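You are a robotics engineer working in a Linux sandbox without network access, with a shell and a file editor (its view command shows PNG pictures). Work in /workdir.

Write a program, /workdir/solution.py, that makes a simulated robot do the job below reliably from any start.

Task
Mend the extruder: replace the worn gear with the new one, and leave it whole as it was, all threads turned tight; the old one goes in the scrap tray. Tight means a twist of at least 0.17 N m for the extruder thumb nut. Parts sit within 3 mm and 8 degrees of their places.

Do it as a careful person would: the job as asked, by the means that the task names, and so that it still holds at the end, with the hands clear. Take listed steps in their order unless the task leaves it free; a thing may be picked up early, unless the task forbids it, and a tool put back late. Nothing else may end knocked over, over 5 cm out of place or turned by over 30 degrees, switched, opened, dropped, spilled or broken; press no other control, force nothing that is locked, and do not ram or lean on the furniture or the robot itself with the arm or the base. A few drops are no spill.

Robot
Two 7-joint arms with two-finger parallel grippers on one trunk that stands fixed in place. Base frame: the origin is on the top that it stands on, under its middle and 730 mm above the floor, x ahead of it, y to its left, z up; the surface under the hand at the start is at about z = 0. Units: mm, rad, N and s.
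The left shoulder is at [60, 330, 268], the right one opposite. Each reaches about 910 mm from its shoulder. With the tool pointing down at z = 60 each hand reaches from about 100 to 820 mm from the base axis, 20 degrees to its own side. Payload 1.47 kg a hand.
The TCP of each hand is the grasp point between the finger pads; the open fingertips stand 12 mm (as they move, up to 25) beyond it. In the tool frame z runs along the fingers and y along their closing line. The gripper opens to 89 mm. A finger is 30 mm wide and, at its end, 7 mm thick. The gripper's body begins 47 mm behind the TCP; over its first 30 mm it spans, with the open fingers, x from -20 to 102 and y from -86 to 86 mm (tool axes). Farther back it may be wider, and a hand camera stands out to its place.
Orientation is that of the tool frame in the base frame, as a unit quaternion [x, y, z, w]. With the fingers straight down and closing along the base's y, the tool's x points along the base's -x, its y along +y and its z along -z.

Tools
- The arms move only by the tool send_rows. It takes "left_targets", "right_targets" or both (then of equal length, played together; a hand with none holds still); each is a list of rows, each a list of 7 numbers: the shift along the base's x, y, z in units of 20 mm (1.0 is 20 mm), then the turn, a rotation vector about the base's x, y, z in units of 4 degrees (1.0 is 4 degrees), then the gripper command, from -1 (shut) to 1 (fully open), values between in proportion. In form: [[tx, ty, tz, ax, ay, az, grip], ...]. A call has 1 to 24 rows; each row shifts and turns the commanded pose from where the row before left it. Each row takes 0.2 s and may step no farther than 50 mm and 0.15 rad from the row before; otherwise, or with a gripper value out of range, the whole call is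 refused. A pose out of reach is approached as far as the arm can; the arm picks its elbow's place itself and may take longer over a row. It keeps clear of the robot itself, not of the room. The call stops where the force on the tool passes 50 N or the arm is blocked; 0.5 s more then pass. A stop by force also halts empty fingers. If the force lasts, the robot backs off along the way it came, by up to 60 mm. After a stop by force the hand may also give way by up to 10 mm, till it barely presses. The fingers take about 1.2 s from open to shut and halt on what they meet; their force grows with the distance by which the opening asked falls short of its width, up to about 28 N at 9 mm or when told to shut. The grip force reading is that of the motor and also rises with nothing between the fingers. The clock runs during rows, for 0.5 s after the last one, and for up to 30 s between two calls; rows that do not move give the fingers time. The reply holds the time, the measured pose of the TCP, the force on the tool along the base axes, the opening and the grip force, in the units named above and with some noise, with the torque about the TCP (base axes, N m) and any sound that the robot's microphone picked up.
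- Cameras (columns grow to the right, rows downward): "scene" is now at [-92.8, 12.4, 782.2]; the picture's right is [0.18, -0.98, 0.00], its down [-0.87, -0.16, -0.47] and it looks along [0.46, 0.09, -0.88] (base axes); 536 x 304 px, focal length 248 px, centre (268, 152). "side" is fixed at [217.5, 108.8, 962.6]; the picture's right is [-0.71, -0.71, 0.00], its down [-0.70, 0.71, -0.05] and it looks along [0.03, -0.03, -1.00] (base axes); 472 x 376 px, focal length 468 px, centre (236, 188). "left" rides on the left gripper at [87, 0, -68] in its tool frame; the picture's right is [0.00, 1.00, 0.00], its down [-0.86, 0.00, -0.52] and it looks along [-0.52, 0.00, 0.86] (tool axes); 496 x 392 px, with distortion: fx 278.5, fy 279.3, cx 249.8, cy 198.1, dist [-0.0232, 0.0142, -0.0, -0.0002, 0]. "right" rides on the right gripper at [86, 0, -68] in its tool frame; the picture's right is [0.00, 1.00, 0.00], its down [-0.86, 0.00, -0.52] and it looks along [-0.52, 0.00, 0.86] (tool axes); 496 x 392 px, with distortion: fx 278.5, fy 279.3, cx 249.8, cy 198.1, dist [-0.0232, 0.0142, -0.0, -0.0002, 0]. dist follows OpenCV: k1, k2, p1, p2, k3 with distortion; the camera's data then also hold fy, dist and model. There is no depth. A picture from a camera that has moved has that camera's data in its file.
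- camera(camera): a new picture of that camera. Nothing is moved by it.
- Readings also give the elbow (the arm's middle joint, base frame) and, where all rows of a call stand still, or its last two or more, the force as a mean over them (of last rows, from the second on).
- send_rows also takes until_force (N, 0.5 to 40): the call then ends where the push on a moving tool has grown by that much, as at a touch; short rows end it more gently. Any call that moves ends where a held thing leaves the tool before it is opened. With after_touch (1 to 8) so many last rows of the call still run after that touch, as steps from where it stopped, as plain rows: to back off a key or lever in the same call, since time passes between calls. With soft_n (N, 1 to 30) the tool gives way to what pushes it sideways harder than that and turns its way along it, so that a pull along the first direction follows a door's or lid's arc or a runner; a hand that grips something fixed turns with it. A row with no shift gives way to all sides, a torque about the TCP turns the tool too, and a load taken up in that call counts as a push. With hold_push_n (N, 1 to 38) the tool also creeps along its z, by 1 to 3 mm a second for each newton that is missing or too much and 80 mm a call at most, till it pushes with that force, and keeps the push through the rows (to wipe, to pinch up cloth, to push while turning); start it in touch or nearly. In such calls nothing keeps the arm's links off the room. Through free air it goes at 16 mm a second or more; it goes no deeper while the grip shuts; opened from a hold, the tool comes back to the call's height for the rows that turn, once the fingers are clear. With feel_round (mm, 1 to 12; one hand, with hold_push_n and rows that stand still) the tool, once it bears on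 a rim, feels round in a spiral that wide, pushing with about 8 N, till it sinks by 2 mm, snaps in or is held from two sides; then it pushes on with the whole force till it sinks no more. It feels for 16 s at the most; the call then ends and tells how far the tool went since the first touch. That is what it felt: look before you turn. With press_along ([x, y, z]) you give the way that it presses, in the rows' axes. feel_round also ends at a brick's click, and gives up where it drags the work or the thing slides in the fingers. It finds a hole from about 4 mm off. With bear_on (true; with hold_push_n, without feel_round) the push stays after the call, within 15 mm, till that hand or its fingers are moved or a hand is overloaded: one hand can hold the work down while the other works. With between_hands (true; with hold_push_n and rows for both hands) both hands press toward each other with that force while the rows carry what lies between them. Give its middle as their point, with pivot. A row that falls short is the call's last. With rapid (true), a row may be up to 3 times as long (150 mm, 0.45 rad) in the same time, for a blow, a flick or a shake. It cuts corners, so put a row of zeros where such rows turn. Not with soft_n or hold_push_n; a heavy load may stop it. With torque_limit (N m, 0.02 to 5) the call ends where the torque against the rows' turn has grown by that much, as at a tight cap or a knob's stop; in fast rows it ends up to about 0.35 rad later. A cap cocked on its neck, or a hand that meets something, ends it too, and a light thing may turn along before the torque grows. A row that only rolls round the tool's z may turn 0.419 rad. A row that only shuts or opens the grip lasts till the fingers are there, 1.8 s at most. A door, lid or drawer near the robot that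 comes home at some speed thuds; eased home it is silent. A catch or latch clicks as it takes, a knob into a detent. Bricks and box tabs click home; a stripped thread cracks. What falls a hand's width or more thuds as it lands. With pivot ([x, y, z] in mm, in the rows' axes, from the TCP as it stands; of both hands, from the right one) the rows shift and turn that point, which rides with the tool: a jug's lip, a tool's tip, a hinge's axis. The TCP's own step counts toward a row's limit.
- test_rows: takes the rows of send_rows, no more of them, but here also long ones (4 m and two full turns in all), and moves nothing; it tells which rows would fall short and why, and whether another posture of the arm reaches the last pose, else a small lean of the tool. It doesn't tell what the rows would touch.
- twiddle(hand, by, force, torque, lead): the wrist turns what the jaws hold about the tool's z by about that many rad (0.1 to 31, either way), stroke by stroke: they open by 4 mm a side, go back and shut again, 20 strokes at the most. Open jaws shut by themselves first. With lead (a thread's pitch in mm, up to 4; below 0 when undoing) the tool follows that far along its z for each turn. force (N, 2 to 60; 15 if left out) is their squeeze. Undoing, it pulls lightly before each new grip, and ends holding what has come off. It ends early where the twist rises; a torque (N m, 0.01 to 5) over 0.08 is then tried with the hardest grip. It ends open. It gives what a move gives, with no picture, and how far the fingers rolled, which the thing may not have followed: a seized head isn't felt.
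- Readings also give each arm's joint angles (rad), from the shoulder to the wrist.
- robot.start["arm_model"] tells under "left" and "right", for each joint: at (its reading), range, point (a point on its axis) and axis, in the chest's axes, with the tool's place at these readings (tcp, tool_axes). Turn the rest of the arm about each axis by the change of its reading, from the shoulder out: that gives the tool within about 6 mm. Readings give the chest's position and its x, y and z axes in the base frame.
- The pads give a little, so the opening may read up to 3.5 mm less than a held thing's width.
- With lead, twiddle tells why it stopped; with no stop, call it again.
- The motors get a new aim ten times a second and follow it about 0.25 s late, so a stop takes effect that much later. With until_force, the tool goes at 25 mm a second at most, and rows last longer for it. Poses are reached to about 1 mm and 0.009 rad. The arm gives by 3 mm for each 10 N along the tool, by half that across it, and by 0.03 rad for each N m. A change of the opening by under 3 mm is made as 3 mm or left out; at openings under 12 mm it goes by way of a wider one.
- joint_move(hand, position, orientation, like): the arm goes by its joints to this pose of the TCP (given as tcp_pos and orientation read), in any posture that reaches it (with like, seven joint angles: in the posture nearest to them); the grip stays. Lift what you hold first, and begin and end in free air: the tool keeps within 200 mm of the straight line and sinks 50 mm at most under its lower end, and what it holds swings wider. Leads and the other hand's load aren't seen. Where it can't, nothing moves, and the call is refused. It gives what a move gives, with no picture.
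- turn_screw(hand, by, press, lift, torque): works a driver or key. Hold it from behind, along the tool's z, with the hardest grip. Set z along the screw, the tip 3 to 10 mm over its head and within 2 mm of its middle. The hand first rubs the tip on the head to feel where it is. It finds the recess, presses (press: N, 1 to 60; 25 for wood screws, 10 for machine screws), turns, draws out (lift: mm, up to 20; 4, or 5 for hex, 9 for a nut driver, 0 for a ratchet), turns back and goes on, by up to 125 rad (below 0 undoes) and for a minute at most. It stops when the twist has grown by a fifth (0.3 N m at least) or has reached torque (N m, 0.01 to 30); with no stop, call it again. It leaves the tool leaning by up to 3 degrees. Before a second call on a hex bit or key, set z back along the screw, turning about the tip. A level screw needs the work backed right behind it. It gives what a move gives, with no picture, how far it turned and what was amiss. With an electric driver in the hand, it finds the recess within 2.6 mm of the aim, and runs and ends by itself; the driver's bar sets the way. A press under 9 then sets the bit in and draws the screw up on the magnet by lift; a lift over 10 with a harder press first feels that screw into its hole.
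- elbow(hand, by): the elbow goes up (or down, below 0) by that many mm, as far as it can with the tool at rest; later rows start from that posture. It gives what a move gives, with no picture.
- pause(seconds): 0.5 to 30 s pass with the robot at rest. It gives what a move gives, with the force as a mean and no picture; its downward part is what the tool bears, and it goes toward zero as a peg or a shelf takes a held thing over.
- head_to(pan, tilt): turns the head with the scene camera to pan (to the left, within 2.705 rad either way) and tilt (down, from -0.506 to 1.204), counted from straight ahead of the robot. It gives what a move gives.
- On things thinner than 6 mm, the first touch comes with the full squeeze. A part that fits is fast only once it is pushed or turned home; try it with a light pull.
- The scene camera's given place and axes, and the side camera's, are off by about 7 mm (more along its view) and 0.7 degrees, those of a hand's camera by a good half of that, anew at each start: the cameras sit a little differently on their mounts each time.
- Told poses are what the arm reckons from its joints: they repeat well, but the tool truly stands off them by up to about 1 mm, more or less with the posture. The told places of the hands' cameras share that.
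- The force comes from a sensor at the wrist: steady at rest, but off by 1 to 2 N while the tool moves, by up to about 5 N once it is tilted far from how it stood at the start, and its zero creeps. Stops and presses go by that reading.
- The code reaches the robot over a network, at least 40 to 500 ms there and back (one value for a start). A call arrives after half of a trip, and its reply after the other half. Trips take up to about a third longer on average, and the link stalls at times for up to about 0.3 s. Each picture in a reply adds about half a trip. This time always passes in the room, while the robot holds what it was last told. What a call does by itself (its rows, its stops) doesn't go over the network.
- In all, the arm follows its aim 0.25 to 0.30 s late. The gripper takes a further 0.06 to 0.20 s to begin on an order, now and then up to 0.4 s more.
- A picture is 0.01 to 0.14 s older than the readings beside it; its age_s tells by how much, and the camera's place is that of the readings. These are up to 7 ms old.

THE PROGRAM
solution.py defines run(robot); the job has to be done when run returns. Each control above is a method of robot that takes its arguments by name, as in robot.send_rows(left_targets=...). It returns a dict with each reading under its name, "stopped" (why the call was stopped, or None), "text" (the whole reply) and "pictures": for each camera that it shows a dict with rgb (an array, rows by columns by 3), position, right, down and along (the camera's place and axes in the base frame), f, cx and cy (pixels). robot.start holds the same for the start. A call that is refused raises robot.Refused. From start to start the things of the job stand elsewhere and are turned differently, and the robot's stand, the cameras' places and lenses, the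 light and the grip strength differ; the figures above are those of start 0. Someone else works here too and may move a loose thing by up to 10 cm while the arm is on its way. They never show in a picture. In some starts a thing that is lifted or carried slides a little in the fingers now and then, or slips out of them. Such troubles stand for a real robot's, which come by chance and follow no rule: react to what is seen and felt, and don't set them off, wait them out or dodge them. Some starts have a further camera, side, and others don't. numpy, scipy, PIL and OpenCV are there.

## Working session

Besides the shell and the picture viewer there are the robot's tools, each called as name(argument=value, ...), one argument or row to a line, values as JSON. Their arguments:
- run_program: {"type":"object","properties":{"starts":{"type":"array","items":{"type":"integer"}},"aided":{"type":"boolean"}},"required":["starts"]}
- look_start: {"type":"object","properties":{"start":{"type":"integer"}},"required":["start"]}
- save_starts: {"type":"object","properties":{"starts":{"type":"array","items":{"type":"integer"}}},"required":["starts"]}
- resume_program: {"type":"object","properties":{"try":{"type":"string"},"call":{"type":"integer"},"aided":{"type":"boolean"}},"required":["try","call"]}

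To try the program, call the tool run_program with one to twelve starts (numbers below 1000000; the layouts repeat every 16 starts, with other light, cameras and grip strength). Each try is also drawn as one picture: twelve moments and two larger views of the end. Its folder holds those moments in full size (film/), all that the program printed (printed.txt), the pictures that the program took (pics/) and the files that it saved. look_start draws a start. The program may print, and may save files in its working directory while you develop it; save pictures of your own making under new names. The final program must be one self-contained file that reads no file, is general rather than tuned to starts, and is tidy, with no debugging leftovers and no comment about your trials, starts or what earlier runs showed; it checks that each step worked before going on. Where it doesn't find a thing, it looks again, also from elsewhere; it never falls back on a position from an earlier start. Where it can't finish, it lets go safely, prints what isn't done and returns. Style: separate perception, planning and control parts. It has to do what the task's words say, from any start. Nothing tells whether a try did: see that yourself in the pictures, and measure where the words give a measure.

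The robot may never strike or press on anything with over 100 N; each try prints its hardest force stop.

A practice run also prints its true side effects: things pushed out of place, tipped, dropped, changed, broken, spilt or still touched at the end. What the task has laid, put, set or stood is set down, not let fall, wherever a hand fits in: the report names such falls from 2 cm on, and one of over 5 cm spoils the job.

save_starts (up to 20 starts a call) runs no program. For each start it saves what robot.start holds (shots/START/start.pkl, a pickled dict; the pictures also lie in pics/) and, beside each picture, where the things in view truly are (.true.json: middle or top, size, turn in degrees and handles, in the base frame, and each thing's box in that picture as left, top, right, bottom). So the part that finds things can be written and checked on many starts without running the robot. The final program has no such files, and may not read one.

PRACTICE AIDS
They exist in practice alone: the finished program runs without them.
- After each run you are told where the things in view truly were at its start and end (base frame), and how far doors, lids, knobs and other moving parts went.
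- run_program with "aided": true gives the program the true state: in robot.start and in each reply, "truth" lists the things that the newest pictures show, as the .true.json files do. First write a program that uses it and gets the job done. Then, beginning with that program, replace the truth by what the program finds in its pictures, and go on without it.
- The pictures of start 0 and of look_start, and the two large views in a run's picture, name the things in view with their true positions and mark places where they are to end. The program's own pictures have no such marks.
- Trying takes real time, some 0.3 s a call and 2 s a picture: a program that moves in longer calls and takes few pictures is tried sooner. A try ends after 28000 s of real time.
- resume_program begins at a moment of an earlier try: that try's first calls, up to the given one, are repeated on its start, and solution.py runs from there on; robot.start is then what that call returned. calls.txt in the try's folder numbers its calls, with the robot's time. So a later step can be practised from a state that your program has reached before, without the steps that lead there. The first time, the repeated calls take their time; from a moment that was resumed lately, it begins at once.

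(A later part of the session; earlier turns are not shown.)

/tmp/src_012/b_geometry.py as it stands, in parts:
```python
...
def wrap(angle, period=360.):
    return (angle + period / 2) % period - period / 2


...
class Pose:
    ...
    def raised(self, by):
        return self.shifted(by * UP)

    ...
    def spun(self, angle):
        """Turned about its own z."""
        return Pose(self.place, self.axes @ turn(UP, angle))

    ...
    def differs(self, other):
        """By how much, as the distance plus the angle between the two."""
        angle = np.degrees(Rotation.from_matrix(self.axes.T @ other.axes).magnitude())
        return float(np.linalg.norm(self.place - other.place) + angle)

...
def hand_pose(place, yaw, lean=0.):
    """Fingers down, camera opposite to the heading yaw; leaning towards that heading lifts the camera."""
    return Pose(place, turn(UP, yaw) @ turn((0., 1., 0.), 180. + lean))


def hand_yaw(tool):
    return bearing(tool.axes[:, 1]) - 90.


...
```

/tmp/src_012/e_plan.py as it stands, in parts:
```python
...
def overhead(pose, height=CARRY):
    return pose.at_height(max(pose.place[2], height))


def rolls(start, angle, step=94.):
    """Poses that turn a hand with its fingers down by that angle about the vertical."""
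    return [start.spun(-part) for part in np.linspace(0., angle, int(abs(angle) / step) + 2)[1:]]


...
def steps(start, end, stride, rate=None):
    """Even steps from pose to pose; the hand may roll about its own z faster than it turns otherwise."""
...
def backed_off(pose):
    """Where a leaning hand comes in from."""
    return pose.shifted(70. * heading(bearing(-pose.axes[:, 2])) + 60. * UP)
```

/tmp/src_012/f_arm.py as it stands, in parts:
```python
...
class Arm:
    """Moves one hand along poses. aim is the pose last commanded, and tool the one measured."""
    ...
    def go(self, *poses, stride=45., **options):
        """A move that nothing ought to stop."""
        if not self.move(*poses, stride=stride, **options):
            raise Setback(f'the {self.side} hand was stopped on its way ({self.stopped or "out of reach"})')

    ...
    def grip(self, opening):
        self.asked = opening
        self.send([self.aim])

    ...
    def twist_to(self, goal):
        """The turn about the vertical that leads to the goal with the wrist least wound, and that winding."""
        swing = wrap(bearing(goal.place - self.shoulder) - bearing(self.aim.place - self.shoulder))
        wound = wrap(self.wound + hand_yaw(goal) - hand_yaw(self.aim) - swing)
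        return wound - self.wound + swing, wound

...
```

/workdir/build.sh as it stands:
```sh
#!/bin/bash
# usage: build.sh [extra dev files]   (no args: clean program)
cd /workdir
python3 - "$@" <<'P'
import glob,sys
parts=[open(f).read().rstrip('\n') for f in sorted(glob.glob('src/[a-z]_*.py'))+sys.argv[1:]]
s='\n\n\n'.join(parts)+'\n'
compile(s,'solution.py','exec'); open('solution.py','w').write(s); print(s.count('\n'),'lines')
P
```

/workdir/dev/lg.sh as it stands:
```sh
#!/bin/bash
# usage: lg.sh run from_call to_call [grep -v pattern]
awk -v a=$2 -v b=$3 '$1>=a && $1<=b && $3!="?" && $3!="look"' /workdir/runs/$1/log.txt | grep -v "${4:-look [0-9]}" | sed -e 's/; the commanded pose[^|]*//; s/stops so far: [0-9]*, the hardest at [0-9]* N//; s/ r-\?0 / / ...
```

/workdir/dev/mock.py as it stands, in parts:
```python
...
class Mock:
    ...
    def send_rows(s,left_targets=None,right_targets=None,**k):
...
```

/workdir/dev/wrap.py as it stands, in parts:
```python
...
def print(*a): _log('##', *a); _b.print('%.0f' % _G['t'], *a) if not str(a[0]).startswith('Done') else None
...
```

```bash
cd /workdir; W=190 dev/lg.sh 012_start25 255 320 'travel'
```

```text
 255 364.3 > r 1 [0 0 0] = [292.8 -117.9 170 ] y-120 l0.1 q-28 F [-0.3 0.2 -1.4] T0.00 w30.0 
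 257 365.9 > r 3 [17.3 78.1 -20 ] r-15 = [310.5 -39.7 149.9] y-135 l0.1 q-2 F [-0.5 -0.5 -0.9] T0.00 w30.0 
 258 365.9 loose new gear True 1.00/82 [311.1 -40.5 16.9] y0.0 t0.0 TRUE [311 -40 19] y-47 t0
 259 367.8 > r 4 [0.6 -0.8 -78.8] = [310.8 -40.1 71.4] y-135 l0.2 q4 F [0 -0.1 -0.9] T0.01 w30.0 
 260 367.8 loose new gear True 0.97/86 [310.5 -40.2 16.9] y0.0 t0.0 TRUE [311 -40 19] y-47 t0
 261 369.4 > r 3 [-0.3 -0.1 -5 ] = [310.8 -40.5 66.5] y-135 l0.2 q5 F [0 0.1 -0.7] T0.01 w30.0 
 262 371.7 > r 8 [-0.3 0.3 -19 ] {'until': 4.0} = [311 -40.4 47.2] y-135 l0.1 q8 F [-0.6 -0.1 -0.7] T0.01 w30.0 
 262 371.7 height 0.0 off [0.5 -0.2]
 263 372.8 > r 2 [-0.5 0.2 -4 ] {'until': 4.0} = [310 -40.1 43.6] y-135 l0.1 q9 F [0 0.2 -0.6] T0.01 w30.0 
 263 372.8 height 0.4 off [-0.5 0.1]
 264 374.3 > r 1 [0 0 0] = [309.9 -40.3 43.5] y-135 l0.1 q9 F [0.1 0.1 -0.5] T0.01 w18.0 
 265 374.3 level new gear 0.87/62 [-0.1 0.1 -26.7] y-44.9 t0.1
 265 374.3 outline new gear 0.92/61 [1.2 0 -25.2] y-44.9 t2.3 change [1 0.8 1.5] y-0.0 t2.2 TRUE [311 -39 19] y-47 t0
 266 377.1 > r 9 [0 0 106.8] = [309.7 -40.1 150.3] y-135 l0.2 q-2 F [-0.3 0 -1.4] T0.00 w18.0 
 266 377.1 * offer new gear held rise 0.00 TRUE [311 -39 126] y-47 t0
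 268 379.2 > r 6 [-34.6 167 0 ] r44 = [275.6 126.8 149.6] y-91 l0.3 q-14 F [-0.1 0 -0.9] T0.00 w18.0 
 269 379.2 ext True 0.98/215 [275.8 126.7 0 ] y-91.2 t0.1 TRUE [276 127 50] y-91 t0
 269 379.2 outline new gear 0.93/60 [1.4 -0.1 -25.3] y-44.9 t2.0 change [0.3 0.1 -0.1] y-0.0 t0.4 TRUE [275 128 125] y-3 t0
 270 380.4 > r 1 [0.3 0.1 -5.3] = [275.9 126.8 144.7] y-91 l0.2 q-14 F [-0.2 0 -0.9] T0.01 w18.0 
 271 380.4 ext True 0.97/208 [275.8 126.6 0 ] y-91.2 t0.1 TRUE [276 127 50] y-91 t0
 271 380.4 outline new gear 0.93/61 [1.2 -0 -25.5] y-44.9 t2.2 change [0.1 0 -0.3] y-0.0 t0.2 TRUE [276 128 120] y-3 t0
 272 381.9 > r 2 [0.1 0 -5 ] = [275.9 127.3 139.8] y-91 l0.3 q-14 F [-0.3 0.1 -1.4] T0.01 w18.0 
 273 383.6 > r 20 [0.1 -0.5 -48.5] {'until': 4.0} = [275.7 126.8 132.6] y-91 l0.2 q-13 F [0.2 -0.4 -0.3] T0.00 w18.0 stop 5: touch;
 273 383.6 height 37.9 off [-0.3 0 ]
 274 388.8 > r 3 [0 0 0] {'hold_': 8.0, 'feel_': 4.0} = [275.3 125.2 92.2] y-91 l1.2 q-10 F [0 0 -0.1] T0.02 w18.0 the right tool went since the first touch: [-0.5, -1.7, -40.4] | stop 3: it
 275 389.7 > r 1 [0 0 -1] {'until': 4.0} = [275.7 125.5 92.2] y-91 l1.3 q-10 F [0.3 -0.6 1.6] T0.01 w18.0 
 275 389.7 height -2.5 off [0.4 0.3]
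 275 389.7 ## Setback: the new gear does not go down on its seat.
 276 391.4 > r 5 [0 0 58.8] = [275.8 125.6 150.5] y-91 l1.3 q-15 F [0.2 0.7 -0.9] T0.00 w18.0 
 276 391.4 * offer new gear held rise 0.00 TRUE [276 127 126] y-4 t0
 278 394.1 > r 9 [0.4 1.4 0 ] r-180 = [275.9 126.3 149.6] y89 l0.2 q159 F [0.1 0 -0.9] T0.00 w18.0 
 279 394.1 ext True 0.99/212 [275.1 126.3 0 ] y-91.3 t0.1 TRUE [276 127 50] y-91 t0
 279 394.1 outline new gear 0.75/59 [0.7 -0.2 -24.9] y-45.0 t4.2 change [-0.2 -0.4 0.3] y-0.0 t2.0 TRUE [276 125 126] y176 t2
 280 395.4 > r 1 [-0.9 0 -5.3] = [274.9 127 144.9] y89 l0.3 q160 F [-0.2 0.6 -1.1] T0.00 w18.0 
 281 395.4 ext True 0.96/204 [275.2 126.8 0 ] y-91.5 t0.1 TRUE [276 127 50] y-91 t0
 281 395.4 outline new gear 0.78/60 [1.4 -0.2 -23.9] y-45.0 t4.6 change [0.2 -0 1.3] y-0.0 t2.3 TRUE [275 126 121] y176 t2
 282 396.8 > r 2 [0.2 -0.2 -5 ] = [274.8 126.7 140.2] y88 l0.2 q160 F [-0.2 0.8 -1.3] T0.00 w18.0 
 283 399.6 > r 20 [0.3 0.1 -48.5] {'until': 4.0} = [275.7 127.7 118.5] y89 l0.5 q161 F [1.1 4.6 -2.4] T0.01 w18.0 stop 11: touch;
 283 399.6 height 23.8 off [0.6 0.9]
 284 419.7 > r 3 [0 0 0] {'hold_': 8.0, 'feel_': 4.0} = [274.5 124.8 91.2] y89 l1.0 q162 F [-2.9 -4.2 10.2] T-0.03 w16.8 the right tool went since the first touch: [-1.2, -3.3, -1.4]
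 284 419.7 height -3.5 off [0 0]
 284 419.7 ## Setback: the new gear does not go down on its seat.
 285 421.4 > r 5 [0 0 58.8] = [274.1 124.1 145 ] y89 l1.1 q160 F [0.2 0.3 -1.4] T0.00 w16.8 
 285 421.4 * offer new gear held rise 0.00 TRUE [274 125 122] y158 t0
 287 424.1 > r 9 [0.9 2.2 0 ] r179 = [275.2 126.7 145.4] y-92 l0.5 q-14 F [0.4 0.1 -1 ] T0.01 w16.8 
 288 425.0 > r 1 [0.2 0.3 4.6] = [275.5 127.4 149.8] y-91 l0.2 q-15 F [-0.5 0.8 -0.9] T0.01 w16.8 
 289 425.0 ext True 0.97/217 [274.5 125.5 0 ] y-91.7 t0.1 TRUE [275 125 50] y-92 t0
 289 425.0 outline new gear 0.39/56 None change None TRUE [276 126 127] y-23 t2
 291 427.9 > r 8 [154.6 -106.8 0 ] r61 = [430 20.1 149.2] y-30 l0.2 q-96 F [-0.3 0.7 -1.3] T0.00 w16.8 
 292 429.4 > r 4 [0 0 -91.3] = [429.1 20.4 57.9] y-30 l0.2 q-89 F [-0.4 0.3 -1 ] T0.01 w16.8 
 292 429.4 * set_down new gear held rise 0.00 TRUE [430 20 35] y39 t2
 293 432.6 > r 14 [0.9 -0.2 -34 ] {'until': 3.0} = [430.7 19.9 33 ] y-30 l0.2 q-88 F [0 0.5 -0.7] T0.00 w16.8 stop 12: touch;
 293 432.6 height -3.7 off [0.7 -0.3]
 294 433.9 > r 1 [0 0 0] = [430.6 19.8 32.9] y-30 l0.2 q-88 F [-0.1 0.5 -0.9] T0.00 w30.0 
 295 435.4 > r 4 [0 0 35] = [430.5 19.7 67.6] y-30 l0.2 q-90 F [0 0.2 -1.1] T0.00 w30.0 
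 296 435.4 loose new gear True 0.98/86 [430.6 19.7 10 ] y105.3 t0.0 TRUE [431 19 10] y38 t0
 296 435.4 ## Setback: the new gear slid in the fingers.
 297 437.8 > r 7 [0 0 82] = [430.4 20.1 150.2] y-30 l0.2 q-96 F [-0.1 0.2 -0.6] T0.00 w30.0 
 297 437.8 * grasp new gear loose rise 0.00 TRUE [431 19 10] y38 t0
 298 438.7 > r 1 [0 0 0] = [430.4 20.1 150.2] y-30 l0.2 q-96 F [-0.3 0.4 -0.6] T-0.01 w30.0 
 300 440.4 > r 3 [-0.1 -0.3 0 ] r30 = [430.6 19.8 150.3] y1 l0.4 q-125 F [0 0.2 -0.7] T0.00 w30.0 
 301 440.4 loose new gear True 1.00/82 [430.6 19.7 10 ] y105.3 t0.0 TRUE [431 19 10] y38 t0
 302 442.4 > r 5 [0 -0.1 -85.7] = [429.9 19.9 63.7] y1 l0.3 q-118 F [-0.3 0.1 -1.1] T0.00 w30.0 
 303 442.4 loose new gear True 1.00/86 [431.3 19.7 10 ] y105.3 t0.0 TRUE [431 19 10] y38 t0
 304 443.9 > r 3 [1.4 -0.2 -5 ] = [431.2 19.6 59.1] y1 l0.3 q-118 F [0.2 0.4 -0.6] T0.00 w30.0 
 305 446.3 > r 8 [0.1 0.1 -19 ] {'until': 4.0} = [431.8 19.8 40.7] y1 l0.3 q-117 F [-0.5 0.5 -0.8] T0.00 w30.0 
 305 446.3 height 0.4 off [0.5 0.1]
 306 447.4 > r 2 [-0.5 -0.1 -4 ] {'until': 4.0} = [431.9 19.7 36.7] y1 l0.4 q-116 F [-0.1 0.4 -0.9] T0.00 w30.0 
 306 447.4 height 0.4 off [0.6 0 ]
 307 448.9 > r 1 [0 0 0] = [431.8 19.7 36.6] y1 l0.4 q-116 F [-0.1 0.3 -0.8] T0.00 w17.6 
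 308 448.9 level new gear 0.93/58 [1 -0.1 -26.7] y-75.3 t0.4
 308 448.9 outline new gear 0.95/59 [0.4 -0.1 -27.2] y-75.3 t1.0 change [-0.1 -0.6 -0.5] y-0.0 t1.4 TRUE [432 20 10] y38 t0
 309 451.9 > r 10 [0 0 113.7] = [431.4 19.3 150 ] y1 l0.3 q-125 F [-0.1 0.1 -1.2] T0.00 w17.6 
 309 451.9 * offer new gear held rise 0.00 TRUE [431 19 124] y38 t0
 311 454.7 > r 9 [-157.1 105.1 0 ] r-92 = [274.7 124.9 150.6] y-91 l0.0 q-16 F [-0.1 0.1 -0.8] T0.00 w17.6 
 312 454.7 ext True 0.97/218 [274.9 125.3 0 ] y-91.7 t0.1 TRUE [275 125 50] y-92 t0
 312 454.7 outline new gear 0.97/59 [0 -0 -27.4] y-75.3 t1.4 change [-0.2 -0.3 -0.2] y0.0 t0.9 TRUE [274 125 124] y-54 t0
 313 455.9 > r 1 [0.1 -0.5 -5.3] = [274.7 124.1 144.9] y-91 l0.1 q-16 F [0 0.2 -1.3] T0.00 w17.6 
 314 455.9 ext True 0.96/215 [275 125.3 0 ] y-91.7 t0.1 TRUE [275 125 50] y-92 t0
 314 455.9 outline new gear 0.97/59 [-0 -0.1 -27.5] y-75.3 t1.5 change [-0.2 -0.4 -0.3] y0.0 t1.1 TRUE [274 124 119] y-54 t0
 315 457.3 > r 2 [0.2 0.3 -5 ] = [274.6 124.2 139.9] y-91 l0.1 q-15 F [0.3 0.1 -0.9] T0.00 w17.6 
 316 462.2 > r 20 [0.3 0.2 -48.5] {'until': 4.0} = [275.5 125 94.3] y-91 l0.1 q-12 F [0.1 -0.1 -0.2] T0.00 w17.6 stop 20: touch;
 316 462.2 height -0.4 off [0.6 0.6]
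 317 463.9 > r 4 [-0.4 -0.5 -5 ] {'until': 6.0} = [275.3 124.7 94.3] y-91 l0.1 q-12 F [-0.2 -0.1 0 ] T0.00 w17.6 stop 4: touch;
 317 463.9 height 0.0 off [0.2 0.2]
 318 465.2 > r 1 [0 0 0] = [275.4 124.8 94.3] y-91 l0.1 q-12 F [0.1 0.2 -0.8] T0.00 w29.6 
 319 466.9 > r 5 [0 0 55.7] = [274.4 125 150.1] y-91 l0.1 q-16 F [0.2 0.3 -1.1] T0.00 w29.6 
 320 466.9 ext True 0.95/236 [274.8 125.5 0 ] y-91.7 t0.1 TRUE [275 125 50] y-92 t0
 320 466.9 rise new gear -0.0 0.80/40 TRUE [275 125 68] y-54 t0
 320 466.9 ## Done: fit the new gear.
 320 466.9 * grasp cover loose rise 0.00 TRUE [150 -50 4] y-90 t0
```

```bash
cd /workdir; W=170 dev/lg.sh 012_start19 468 600 '> r\|travel\|height\|sightings' | head -70
```

```text
 470 655.1 * set_down spinner held rise 0.00 TRUE [400 139 30] y-90 t0
 474 660.9 loose spinner True 0.89/66 [400.5 140.6 7.5] y-89.9 t0.0 TRUE [401 141 8] y-90 t0
 474 660.9 * grasp spinner loose rise 0.00 TRUE [401 141 8] y-90 t0
 478 663.6 loose spinner True 1.00/66 [400.1 140.9 7.5] y-90.1 t0.0 TRUE [401 141 8] y-90 t0
 480 665.5 loose spinner True 0.83/66 [400.4 140.7 7.5] y-89.9 t0.0 TRUE [401 141 8] y-90 t0
 485 672.0 level spinner 0.47/32 [0.8 0 -20.2] y-0.6 t0.0
 489 677.8 * set_down spinner held rise 0.00 TRUE [400 140 29] y-90 t0
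 493 683.3 loose spinner True 0.89/66 [399.5 139.9 7.5] y-89.9 t0.0 TRUE [400 140 8] y-90 t0
 493 683.3 * grasp spinner loose rise 0.00 TRUE [400 140 8] y-90 t0
 497 686.1 loose spinner True 1.00/66 [399.8 139.7 7.5] y-90.2 t0.0 TRUE [400 140 8] y-90 t0
 499 687.9 loose spinner True 0.85/66 [399.5 140.3 7.5] y-90.0 t0.0 TRUE [400 140 8] y-90 t0
 504 694.3 level spinner 0.46/35 [0 -0.3 -21 ] y0.1 t0.2
 508 699.9 * set_down spinner held rise 0.00 TRUE [400 139 30] y-91 t0
 512 705.4 loose spinner True 0.88/66 [399.4 139.8 7.5] y-90.3 t0.0 TRUE [400 140 8] y-91 t0
 512 705.4 * grasp spinner loose rise 0.00 TRUE [400 140 8] y-91 t0
 516 708.2 loose spinner True 1.00/66 [399.8 139.9 7.5] y-90.7 t0.0 TRUE [400 140 8] y-91 t0
 518 710.0 loose spinner True 0.82/66 [399.8 139.6 7.5] y-90.2 t0.0 TRUE [400 140 8] y-91 t0
 523 716.4 level spinner 0.47/32 [0 0 -20] y-1.0 t0.1
 527 722.6 * set_down spinner held rise 0.00 TRUE [400 139 29] y-91 t0
 531 728.2 loose spinner True 0.86/66 [400.2 140.4 7.5] y-90.6 t0.0 TRUE [401 140 8] y-91 t0
 531 728.2 * grasp spinner loose rise 0.00 TRUE [401 140 8] y-91 t0
 535 731.0 loose spinner True 1.00/66 [400.5 140.4 7.5] y-90.7 t0.0 TRUE [401 140 8] y-91 t0
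 537 732.8 loose spinner True 0.82/66 [400.2 140.3 7.5] y-90.2 t0.0 TRUE [401 140 8] y-91 t0
 542 739.2 level spinner 0.52/33 [0.2 -0 -20.9] y-1.2 t0.2
 546 744.9 * set_down spinner held rise 0.00 TRUE [401 140 30] y-91 t0
 550 750.6 loose spinner True 0.88/66 [399.6 140.5 7.5] y-90.5 t0.0 TRUE [400 140 8] y-91 t0
 550 750.6 ## Setback: the spinner cannot be got upright into the hand.
 551 753.0 * grasp spinner loose rise 0.00 TRUE [400 140 8] y-91 t0
 555 755.4 loose spinner True 0.95/66 [400.1 140.8 7.5] y-91.0 t0.0 TRUE [400 140 8] y-91 t0
 557 757.2 loose spinner True 1.00/66 [399.8 141 7.5] y-90.9 t0.0 TRUE [400 140 8] y-91 t0
 562 763.5 level spinner 0.90/40 [0.3 -0.1 -21 ] y-30.2 t0.1
 562 763.5 outline spinner 0.90/40 [0.6 -0 -20.9] y-29.9 t1.0 change [0.2 0.2 0.1] y0.3 t0.9 TRUE [400 140 8] y-91 t0
 563 766.6 * offer spinner held rise 0.00 TRUE [400 141 130] y-91 t0
 566 768.2 ext True 0.99/165 [275.2 144.2 0.1] y-85.7 t0.0 TRUE [275 144 50] y-85 t0
 566 768.2 outline spinner 0.90/40 [-0.2 -0 -21.5] y-29.8 t1.1 change [-0.7 -0.4 -0.6] y0.1 t0.2 TRUE [275 144 129] y-85 t0
 568 769.2 ext True 0.99/165 [275 144.4 0.1] y-85.7 t0.0 TRUE [275 144 50] y-85 t0
 568 769.2 outline spinner 0.88/40 [-0.3 -0.1 -21.6] y-29.6 t1.1 change [-0.7 -0.4 -0.7] y0.3 t0.2 TRUE [275 145 115] y-85 t0
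 572 780.0 * snap_on spinner seated rise 1.50 TRUE [275 144 99] y-85 t1
 587 801.2 * grasp spinner seated rise 1.50 TRUE [275 144 98] y-84 t0
 591 805.0 ext True 0.97/196 [274.9 143.7 0.1] y-85.7 t0.0 TRUE [275 144 50] y-85 t0
 593 806.0 ext True 0.99/170 [275.2 143.8 0.1] y-85.5 t0.0 TRUE [275 144 50] y-85 t0
 600 815.9 ext True 0.99/172 [275.1 144 0.1] y-85.6 t0.0 TRUE [275 144 50] y-85 t0
 600 815.9 rise spinner -0.1 1.00/66 TRUE [275 144 98] y-84 t0
 600 815.9 ## Done: fit the spinner.
```

```bash
cd /workdir; cat dev/vw.py; awk '$3=="look" && ($1==485||$1==562||$1==542)' runs/012_start19/log.txt; grep -h ' level ' runs/012*/log.txt | awk '{n=$4; if($4=="thumb"||$4=="new"||$4=="worn") n=$4; for(i=5;i<=NF;i++) if($i ~ /^[01]\.[0-9]+\/[0-9]+$/){print n, $i; break}}' | sort | awk '{a[$1]=a[$1]" "$2} END{for(k in a) print k, a[k]}'
```

```text
# usage: vw.py cols scale crop|- run:idx ...   (draws stored looks with the believed scene)
exec(open('/workdir/dev/dv.py').read())
def loadv(run):
    p=run if run.startswith('/') else '/workdir/runs/'+run
    D=pickle.load(open(p+'/views.pkl','rb'))
    for s in D['shots']: s['pic']['rgb']=cv2.imdecode(s['pic']['rgb'],1)
    return D
def scene_at(s):
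    sc=Scene(); st=s['state']; U=lambda p:None if p is None else Pose(*p)
    sc.extruder,sc.tray,sc.correction=U(st['extruder']),U(st['tray']),U(st['correction'])
    for p,(a,b,c,d) in zip(sc.parts,st['parts']): p.state,p.rise,p.pose,p.outline=a,b,U(c),U(d)
    return sc
def vw(s):
    if 'tool' not in s: return View(s['pic'])
    return View(s['pic'],Pose(*s['tool']),s['width'],Pose(*s['state']['correction']))
if __name__=='__main__':
    cols,sc=int(sys.argv[1]),float(sys.argv[2]); crop=None if sys.argv[3]=='-' else eval(sys.argv[3]); ims=[]; C={}
    for a in sys.argv[4:]:
        r,idx=a.rsplit(':',1); D=C.setdefault(r,None) or loadv(r); C[r]=D
        for i in idx.split(','):
            im=draw(vw(D['shots'][int(i)]),sc=sc,crop=crop,tag='%s:%s'%(r[-7:],i)); ims.append(im if not ims else cv2.resize(im,ims[0].shape[1::-1]))
    sheet(ims,cols)
 485  672.0 look 71
 542  739.2 look 83
 562  763.5 look 87
new  0.75/56 0.87/60 0.87/62 0.90/58 0.91/56 0.91/57 0.92/62 0.93/54 0.93/58 0.95/55 0.98/52 0.98/55 0.98/58
spinner  0.45/33 0.46/35 0.47/32 0.47/32 0.52/33 0.84/32 0.84/32 0.86/35 0.88/32 0.90/40 0.92/36 0.97/32 1.00/32 1.00/32 1.00/32 1.00/32 1.00/32 1.00/32 1.00/32 1.00/32 1.00/32 1.00/32 1.00/32 1.00/32 1.00/33
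thumb  0.60/75 0.89/75 0.91/75 0.91/76 0.94/71 0.95/76 0.96/70 0.97/71 0.97/74 0.99/71 0.99/73 0.99/74 0.99/77 1.00/72 1.00/72 1.00/72 1.00/72 1.00/73 1.00/73 1.00/73 1.00/73 1.00/73 1.00/73 1.00/74 1.00/74 1.00/74 1.00/74 1.00/74 1.00/75 1.00/75 1.00/75 1.00/75 1.00/75 1.00/76 1.00/76 1.00/76 1.00/76 1.00/77 1.00/77 1.00/78
worn  0.67/18 0.67/18 0.67/21 0.67/24 0.70/20 0.71/21 0.71/21 0.74/19 0.75/20 0.76/17 0.79/19
cover  0.91/148 0.92/75 0.92/75 0.93/75 0.95/150 0.95/74 0.95/76 0.96/75 0.97/74 0.98/150 0.99/150 0.99/151 0.99/73 0.99/75 0.99/75 1.00/150 1.00/150 1.00/151 1.00/151 1.00/75
```

```bash
cd /workdir; W=130 dev/lg.sh 012_start29 44 100 'travel\|height' | cut -c1-125
```

```text
 44 42.1 ext True 0.97/196 [278.3 127 0 ] y-90.1 t0.0 TRUE [279 127 50] y-90 t0
 45 43.4 > r 2 [-0.2 -0.1 -5 ] = [278.4 127.4 138.2] y-90 l0.1 q-27 F [-0.2 0.2 -0.2] T0.01 w36.6 
 46 45.5 > r 7 [-0.1 -0.4 -16.3] {'until': 4.0} = [278.3 127 122.6] y-90 l0.0 q-27 F [-0.2 0.2 -0.6] T0.00 w36.6 
 47 46.6 > r 2 [0 0 -4] {'until': 4.0} = [278.4 127.1 118.2] y-90 l0.1 q-27 F [0.5 0.1 -0.6] T0.00 w36.6 
 48 48.1 > r 1 [0 0 0] = [278.6 127.1 118.3] y-90 l0.0 q-27 F [1 0.3 -0.4] T0.00 w24.8 
 48 48.1 * draw_off spinner seated rise 0.00 TRUE [279 127 98] y-90 t0
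 49 49.0 > r 1 [0 0 1.1] = [278.6 127.1 118.3] y-90 l0.0 q-27 F [1.1 1.1 -2.8] T0.00 w24.8 
 50 49.9 > r 1 [0 0 0.6] = [278.6 127.1 118.3] y-90 l0.0 q-27 F [1.5 1.5 -5.5] T0.00 w24.8 
 51 51.5 > r 1 [0 0 -1.4] = [278.6 127.1 118.3] y-90 l0.1 q-27 F [0.8 0.3 -0.6] T0.00 w24.8 
 51 51.5 * hold_down
 52 53.6 > l 1 [0 0 0] = [299.5 599.8 329.7] y-90 l0.0 q42 F [-0.1 -0.1 -0.2] T0.01 w0.0 
 54 61.0 > l 22 [-21.4 -343 -236.4] r-90 = [278 257 93.7] y-180 l50.1 q-52 F [0.4 0.3 0.3] T-0.03 w0.0 
 55 65.3 > l 18 [-0.2 -70 -52 ] {'until': 8.0} = [278.6 187.7 41.5] y-180 l49.9 q-69 F [0.2 -0.1 0.1] T-0.01 w0.0 
 56 67.2 > l 9 [-0.2 -0.7 -16 ] {'until': 4.0} = [277.6 187.1 34.5] y-180 l49.9 q-72 F [0.3 0.2 0.6] T0.01 w0.0 stop 6 (left 
 57 68.1 > l 1 [0 0 -0.7] = [277.5 187.1 34.4] y-180 l50.1 q-72 F [-0.8 0.4 4.3] T0.01 w0.0 
 58 69.0 > l 1 [0 0 -0.7] = [277.6 187.1 34.4] y-180 l50.1 q-72 F [-0.7 0.2 4.4] T-0.01 w0.0 
 59 69.9 > l 1 [0 0 -0.7] = [277.6 187.1 34.4] y-180 l50.1 q-72 F [-1.6 0.5 8.2] T-0.03 w0.0 
 60 70.8 > l 1 [0 0 -0.7] = [277.6 187.1 34.4] y-180 l50.1 q-72 F [-2.7 0.8 12.4] T-0.01 w0.0 
 61 71.6 > l 1 [0 0 -0.7] = [277.6 187.1 34.4] y-180 l50.1 q-72 F [-2.9 0.7 12.1] T0.00 w0.0 
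 62 72.5 > l 1 [0 0 -0.7] = [277.6 187.2 34.4] y-180 l50.2 q-73 F [-4 1.1 16.1] T0.01 w0.0 
 63 73.4 > l 1 [0 0 -0.7] = [277.6 187.2 34.3] y-180 l50.3 q-73 F [-4.7 1.3 20 ] T-0.02 w0.0 
 64 74.3 > l 1 [0 0 -0.7] = [277.6 187.2 34.3] y-180 l50.3 q-73 F [-4.9 1.2 20 ] T0.00 w0.0 
 65 75.2 > l 1 [0 0 -0.7] = [277.6 187.2 34.3] y-180 l50.4 q-73 F [-5.9 1.7 23.9] T-0.01 w0.0 
 66 76.1 > r 1 [0 0 2.5] = [273.7 133.3 124.1] y-89 l1.1 q-26 F [0.4 1.7 -5.7] T0.01 w24.8 
 67 77.2 > r 2 [0 0 -2.5] = [273.7 133.3 124.1] y-90 l1.1 q-26 F [-0.5 -0.9 -1.6] T0.01 w24.8 
 68 79.8 > l 10 [0.1 70 60 ] = [278.3 256.7 88.4] y-180 l49.9 q-54 F [0.3 -0.1 -0.4] T-0.03 w0.0 
 70 83.7 > l 15 [21.6 343.3 241.8] r90 = [299.5 600 329.6] y-90 l0.2 q47 F [-0.2 0 0 ] T0.00 w0.0 
 70 83.7 ## Setback: the spinner does not come off.
 71 85.8 > r 1 [0 0 0] = [273.7 133.4 122.8] y-90 l1.0 q-26 F [0.1 0 -0.8] T-0.01 w36.3 
 72 87.1 > r 3 [0 0 31.7] = [273.7 133.3 155 ] y-90 l1.1 q-26 F [0.3 0.1 -0.9] T0.00 w36.3 
 72 87.1 * grasp spinner seated rise 0.00 TRUE [274 129 98] y-85 t0
 73 88.0 > r 1 [0 0 0] = [273.6 133.3 154.5] y-90 l1.0 q-26 F [0.2 0 -0.6] T0.01 w36.3 
 75 90.7 > r 9 [0.1 0 0 ] r-180 = [274.5 133.3 155.1] y-270 l0.8 q151 F [0.2 -0.1 -0.6] T0.01 w36.3 
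 76 91.5 > r 1 [3.8 -6.3 -5.1] r-1 = [277.7 127.4 149.3] y-270 l0.2 q151 F [0.4 0.2 -0.5] T0.00 w36.3 
 77 91.5 ext True 0.85/194 [273.8 128.7 0 ] y-89.6 t0.0 TRUE [274 129 50] y-90 t0
 78 92.7 > r 1 [-3.9 1.3 -6.7] r1 = [273.5 127.9 143.1] y-269 l0.3 q151 F [0.2 0.1 -0.7] T0.01 w36.3 
 79 92.7 ext True 0.98/193 [274 128.8 0 ] y-89.9 t0.0 TRUE [274 129 50] y-90 t0
 80 94.2 > r 3 [0.5 0.9 -5 ] = [274.4 129 138 ] y-270 l0.2 q151 F [0.2 -0.1 -0.8] T0.01 w36.3 
 81 96.3 > r 7 [-0.4 -0.2 -16.3] {'until': 4.0} = [274.3 129.1 121.8] y-270 l0.1 q150 F [0.4 0 -0.5] T0.01 w36.3 
 82 97.3 > r 2 [-0.3 -0.3 -4 ] {'until': 4.0} = [273.6 128.3 117.9] y-270 l0.1 q150 F [0.4 -0.2 -0.6] T0.00 w36.3 
 83 98.8 > r 1 [0 0 0] = [274 128.3 118 ] y-270 l0.1 q150 F [1.5 -0.1 -0.5] T0.00 w24.8 
 83 98.8 * draw_off spinner seated rise 0.00 TRUE [274 129 98] y-85 t0
 84 99.7 > r 1 [0 0 1.1] = [274 128.3 118 ] y-270 l0.1 q150 F [1.4 0.9 -2.8] T0.00 w24.8 
 85 100.6 > r 1 [0 0 0.6] = [274 128.3 118 ] y-270 l0.1 q150 F [0.8 0.6 -3.5] T0.00 w24.8 
 86 101.5 > r 1 [0 0 0.6] = [274 128.3 118 ] y-270 l0.1 q150 F [0.9 1.4 -6.1] T0.00 w24.8 
 87 102.6 > r 2 [0 0 -2.3] = [274 128.4 118 ] y-270 l0.2 q150 F [0 -0.8 -0.8] T0.00 w24.8 
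 87 102.6 * hold_down
 88 103.5 > l 1 [0 0 0] = [299.6 600 329.8] y-90 l0.2 q47 F [-0.4 0 -0.1] T-0.01 w0.0 
 90 111.0 > l 22 [-26.2 -341.2 -236.4] r-90 = [273.6 259.3 93.7] y-180 l50.1 q-41 F [0.2 0 0 ] T-0.01 w0.0 
 91 115.2 > l 18 [0.1 -70 -52 ] {'until': 8.0} = [273.7 189.6 41.1] y-180 l49.9 q-61 F [0.1 0.2 0.2] T0.00 w0.0 
 92 117.1 > l 9 [0.2 -0.8 -16 ] {'until': 4.0} = [273.8 189 34.8] y-180 l49.9 q-63 F [0.4 0.3 0.1] T-0.03 w0.0 stop 6 (left h
 93 118.0 > l 1 [0 0 -0.7] = [273.5 188.9 34.8] y-180 l50.0 q-63 F [-1.4 1.4 6.6] T-0.03 w0.0 
 94 118.8 > l 1 [0 0 -0.7] = [273.6 188.9 34.7] y-180 l50.0 q-63 F [-1.4 1.1 6.5] T-0.01 w0.0 
 95 119.7 > l 1 [0 0 -0.7] = [273.6 188.9 34.7] y-180 l50.1 q-63 F [-3 2.2 13.1] T-0.01 w0.0 
 96 120.6 > l 1 [0 0 -0.7] = [273.6 188.9 34.7] y-180 l50.1 q-64 F [-4.8 3.5 20 ] T0.02 w0.0 
 97 121.5 > l 1 [0 0 -0.7] = [273.6 188.9 34.7] y-180 l50.1 q-64 F [-4.6 3.3 20.3] T0.00 w0.0 
 98 122.4 > r 1 [0 0 2.5] = [274 128.3 118 ] y-270 l0.1 q150 F [1.3 2.1 -5.5] T-0.01 w24.8 
 99 123.3 > r 1 [0 0 2.5] = [274 128.3 118 ] y-270 l0.1 q150 F [2.7 4.9 -11.8] T-0.02 w24.8 
 100 124.2 > r 1 [0 0 2.5] = [273.9 128.5 125.8] y-270 l0.1 q151 F [0.2 -0.1 -0.9] T0.00 w24.8 heard: pop
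```

```bash
cd /workdir; awk '$1==55||$1==56||$1==66||$1==67' runs/012_start29/log.txt | cut -c1-420; grep -h -A1 'hold_down' runs/012*/log.txt | wc -l; for r in runs/012*; do awk '/\* hold_down/{f=1} f&&/> r/{print FILENAME, $0; exit}' $r/log.txt | cut -c10-125; done; python3 dev/vw.py 3 3 '(150,170,350,370)' 012_start19:71,83,87
```

```text
  55   65.3 > l 18 [ -0.2 -70. -52. ] r0 {'until': 8.0} = [278.6 187.7 41.5] y-180 l49.9 q-69 F [ 0.2 -0.1 0.1] T-0.01 w0.0 
  56   67.2 > l 9 [ -0.2 -0.7 -16. ] r0 {'until': 4.0} = [277.6 187.1 34.5] y-180 l49.9 q-72 F [0.3 0.2 0.6] T0.01 w0.0 stopped in row 6 (left hand): touch;
  66   76.1 > r 1 [0. 0. 2.5] r0  = [273.7 133.3 124.1] y-89 l1.1 q-26 F [ 0.4 1.7 -5.7] T0.01 w24.8 
  67   77.2 > r 2 [ 0. 0. -2.5] r0  = [273.7 133.3 124.1] y-90 l1.1 q-26 F [-0.5 -0.9 -1.6] T0.01 w24.8 
35
start17/log.txt   67   88.3 > r 1 [0. 0. 2.5] r0  = [276.7 126.5 118. ] y-90 l0.4 q-24 F [ 0.5 2.2 -5.1] T0.01 w24.8
start19/log.txt   64   76.5 > r 1 [0. 0. 2.5] r0  = [275. 143.6 117.5] y-84 l0.5 q-37 F [ 0.4 2.2 -5.1] T0.01 w24.8 
start20/log.txt   68   80.3 > r 1 [0. 0. 2.5] r0  = [279.6 137.3 117.6] y-89 l0.4 q-25 F [ 0.8 2.2 -5.1] T0.01 w24.7
start21/log.txt   63   75.0 > r 1 [0. 0. 2.5] r0  = [277.4 126.3 117.2] y-90 l0.2 q-26 F [ 0.6 2.1 -4.9] T0.03 w24.8
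start23/log.txt   64   68.7 > r 1 [0. 0. 2.5] r0  = [276.9 127.6 117.9] y-90 l0.2 q-27 F [ 0.6 2. -5.3] T0.01 w24.7 
start24/log.txt   63   78.6 > r 1 [0. 0. 2.5] r0  = [274.4 130.4 122.5] y-90 l0.5 q-30 F [ 0.1 0.1 -0.1] T0.00 w24.8
start25/log.txt   65   78.0 > r 1 [0. 0. 2.5] r0  = [275.8 127.6 117.6] y-90 l0.2 q-23 F [ 0.7 2.1 -5.5] T0.01 w24.8
start26/log.txt   65   79.9 > r 1 [0. 0. 2.5] r0  = [276.5 128. 117.4] y-90 l0.2 q-25 F [ 0.7 2.3 -4.9] T-0.01 w24.8
start27/log.txt   75   76.0 > r 1 [0. 0. 2.5] r0  = [171.3 90.1 117.9] y-38 l0.2 q-65 F [ 1.3 3.1 -5.1] T0.00 w24.7 
start29/log.txt   66   76.1 > r 1 [0. 0. 2.5] r0  = [273.7 133.3 124.1] y-89 l1.1 q-26 F [ 0.4 1.7 -5.7] T0.01 w24.8
start30/log.txt   70  100.6 > r 1 [0. 0. 2.5] r0  = [188.7 143.9 118. ] y41 l0.3 q-150 F [ 0.8 1.9 -5.1] T0.00 w24.8
```

View /workdir/m.png

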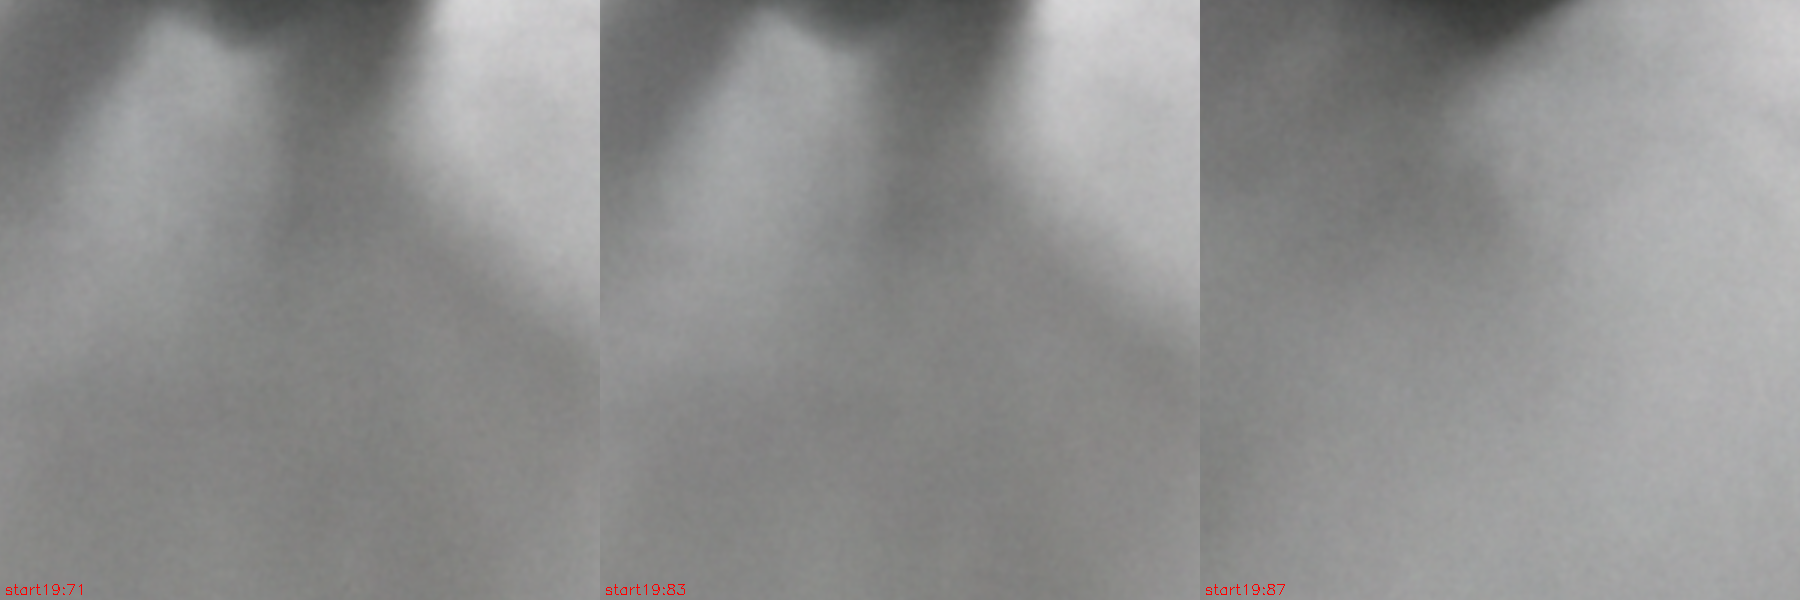

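```bash
cd /workdir; python3 dev/vw.py 3 2.5 '(150,20,350,200)' 012_start19:71,83,87; cat > dev/x_hold.py <<'P'
def run(robot):
    np.set_printoptions(suppress=True, precision=1, linewidth=200)
    log=[]
    def send(rows, **k):
        r = robot.send_rows(left_targets=[list(map(float,x)) for x in rows], **k)
        print('L', np.array(r['left_tcp_pos']), np.array(r['left_wrist_force']), 'R', np.array(r['right_tcp_pos']), np.array(r['right_wrist_force']), (r['stopped'] or '')[:40])
    print('R', np.array(robot.start['right_tcp_pos']), np.array(robot.start['right_wrist_force']), 'L', np.array(robot.start['left_tcp_pos']))
    send([[0,0,-2/20,0,0,0,-1]]*2)
    for i in range(12): send([[0,0,-.7/20,0,0,0,-1]])
P
./build.sh dev/x_hold.py
```

```text
1715 lines
```

View /workdir/m.png

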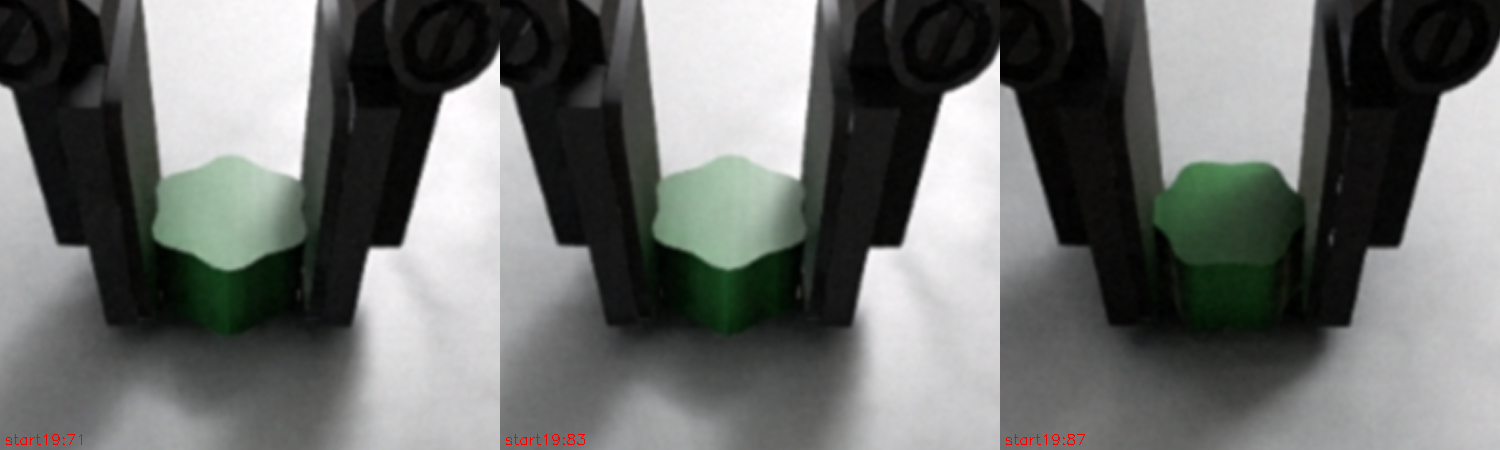

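resume_program(
  try="012_start29",
  call=55,
  aided=true,
)

```text
start 29: the program ran to its end; ended at 77 s after 13 calls; force stops 0; side effects: ex spinner is still touched; ex motor is still touched; picture: runs/014_start29/film.png
truly, at the start (base frame, mm): extruder motor middle [279.0, 127.0, 50.0], turned -90.0 degrees; new gear middle [337.0, 4.0, 10.0], turned -24.0 degrees; extruder cover middle [279.0, 127.0, 84.0], turned -90.0 degrees; extruder thumb nut middle [279.0, 163.0, 94.0], turned -90.0 degrees; extruder thumb nut middle [279.0, 91.0, 94.0], turned -90.0 degrees; shaft spinner middle [279.0, 127.0, 98.0], turned -90.0 degrees; scrap top [397.0, -146.0, 13.0], turned 101.0 degrees; fixings kit board middle [298.0, 378.0, 10.0], turned -90.0 degrees; scrap tray middle [397.0, -146.0, 20.0], turned 101.0 degrees; spares kit board middle [318.0, -123.0, 9.0], turned -90.0 degrees; extruder leaflet middle [579.0, 127.0, 133.0], turned -90.0 degrees; orange cloth middle [299.0, 609.0, 13.0], its own corners [[205.0, 715.0, 1.0], [213.0, 515.0, 1.0], [399.0, 520.0, 1.0], [372.0, 700.0, 8.0]], 40% lying open; teal t-shirt middle [317.0, -378.0, 42.0], its own corners (two of the hem, then the upper outer ends) [[222.0, -388.0, 2.0], [338.0, -365.0, 1.0], [222.0, -452.0, 10.0], [240.0, -314.0, 3.0]], the middle of its top edge [401.0, -430.0, 10.0], 11% lying open
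truly, at the end (base frame, mm): extruder motor middle [274.0, 129.0, 50.0], turned -89.0 degrees; new gear middle [337.0, 4.0, 10.0], turned -24.0 degrees; extruder cover middle [274.0, 129.0, 84.0], turned -89.0 degrees; extruder thumb nut middle [274.0, 165.0, 94.0], turned -89.0 degrees; extruder thumb nut middle [274.0, 93.0, 94.0], turned -89.0 degrees; shaft spinner middle [274.0, 129.0, 98.0], turned -85.0 degrees; scrap top [397.0, -146.0, 13.0], turned 101.0 degrees; fixings kit board middle [298.0, 378.0, 10.0], turned -90.0 degrees; spares kit board middle [318.0, -123.0, 9.0], turned -90.0 degrees; extruder leaflet middle [579.0, 127.0, 133.0], turned -90.0 degrees; scrap tray middle [397.0, -146.0, 20.0], turned 101.0 degrees; orange cloth middle [299.0, 609.0, 13.0], its own corners [[205.0, 715.0, 1.0], [213.0, 515.0, 1.0], [399.0, 520.0, 1.0], [372.0, 700.0, 8.0]], 40% lying open
R [273.7 133.4 124. ] [-5.5  7.2  2.7] L [278.7 187.4  41.6]
L [278.3 187.4  38.1] [ 0.2  0.1 -0.2] R [273.7 133.4 124. ] [-5.6  7.1  2.4] 
L [278.3 187.5  36.9] [0.1 0.1 0.1] R [273.7 133.4 124. ] [-5.4  6.8  2.6] 
L [278.5 187.8  35.9] [0.  0.3 0.3] R [273.7 133.4 124. ] [-5.5  7.2  2.9] 
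L [278.6 187.7  36.1] [0.  0.4 0. ] R [273.6 133.3 124. ] [-5.5  6.9  2.6] 
L [278.6 187.5  35.1] [0.1 0.1 0. ] R [273.7 133.3 124. ] [-5.5  6.8  2.6] 
L [278.7 187.7  34.7] [-0.2  0.4  2.6] R [273.6 133.3 124. ] [-5.6  7.   2.5] 
L [278.7 187.7  34.7] [-0.1  0.2  2.7] R [273.6 133.3 124. ] [-5.7  6.8  2.7] 
L [278.7 187.7  34.6] [-1.8  0.2  8.4] R [273.6 133.3 124. ] [-5.7  7.   2.5] 
L [278.7 187.7  34.6] [-1.8  0.4  8.5] R [273.6 133.3 124. ] [-5.8  6.9  2.7] 
L [278.7 187.7  34.6] [-2.7  0.4 12.5] R [273.7 133.3 124. ] [-5.6  6.7  2.5] 
L [278.8 187.7  34.6] [-4.7  3.4 17.3] R [273.7 133.3 124. ] [-5.6  6.9  2.4] 
L [278.8 187.7  34.6] [-4.4  3.  17.2] R [273.7 133.3 123.9] [-5.6  6.8  2.4] 
L [278.7 187.7  34.3] [-5.   1.2 20.2] R [273.7 133.3 123.9] [-5.6  7.1  2.4]
```

```bash
cd /workdir; cat > dev/x_hold.py <<'P'
def run(robot):
    np.set_printoptions(suppress=True, precision=1, linewidth=200)
    helper = Arm(robot, 'left'); last = {}
    old = helper.read
    def read(r):
        old(r)
        print('t%.1f' % r['time'], 'L', np.array(r['left_tcp_pos']), 'R', np.array(r['right_tcp_pos']), np.array(r['right_wrist_force']), np.degrees(r['right_joint angles']).round(), (r['stopped'] or '')[:40])
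    helper.read = read
    read(robot.start)
    helper.grip(0.)
    goal = hand_pose((278.6, 187.2, 33.6), 180., 50.).spun(90.)
    if abs(wrap(hand_yaw(goal) + 180.)) > 20: print('yaw', hand_yaw(goal))
    for lean_yaw, twist in ((90., 90.), (90., -90.)):
        g = hand_pose((278.6, 187.2, 33.6), lean_yaw, 50.).spun(twist)
        if abs(wrap(hand_yaw(g) + 180.)) < 20: goal = g
    print(hand_yaw(goal), goal.axes[:, 2])
    b = backed_off(goal); first = helper.aim; last = overhead(b)
    turning = hand_pose(last.place, hand_yaw(first))
    route = [turning, *rolls(turning, helper.twist_to(goal)[0]), last, b]
    way = [p for a, c in zip([first] + route, route) if a.differs(c) > .05 for p in steps(a, c, 45.)]
    for i in range(0, len(way), 5): helper.send(way[i:i + 5])
    for p in steps(b, goal.raised(8.), 25.): helper.go(p, stride=5., until_force=8.)
P
./build.sh dev/x_hold.py
```

```text
1728 lines
```

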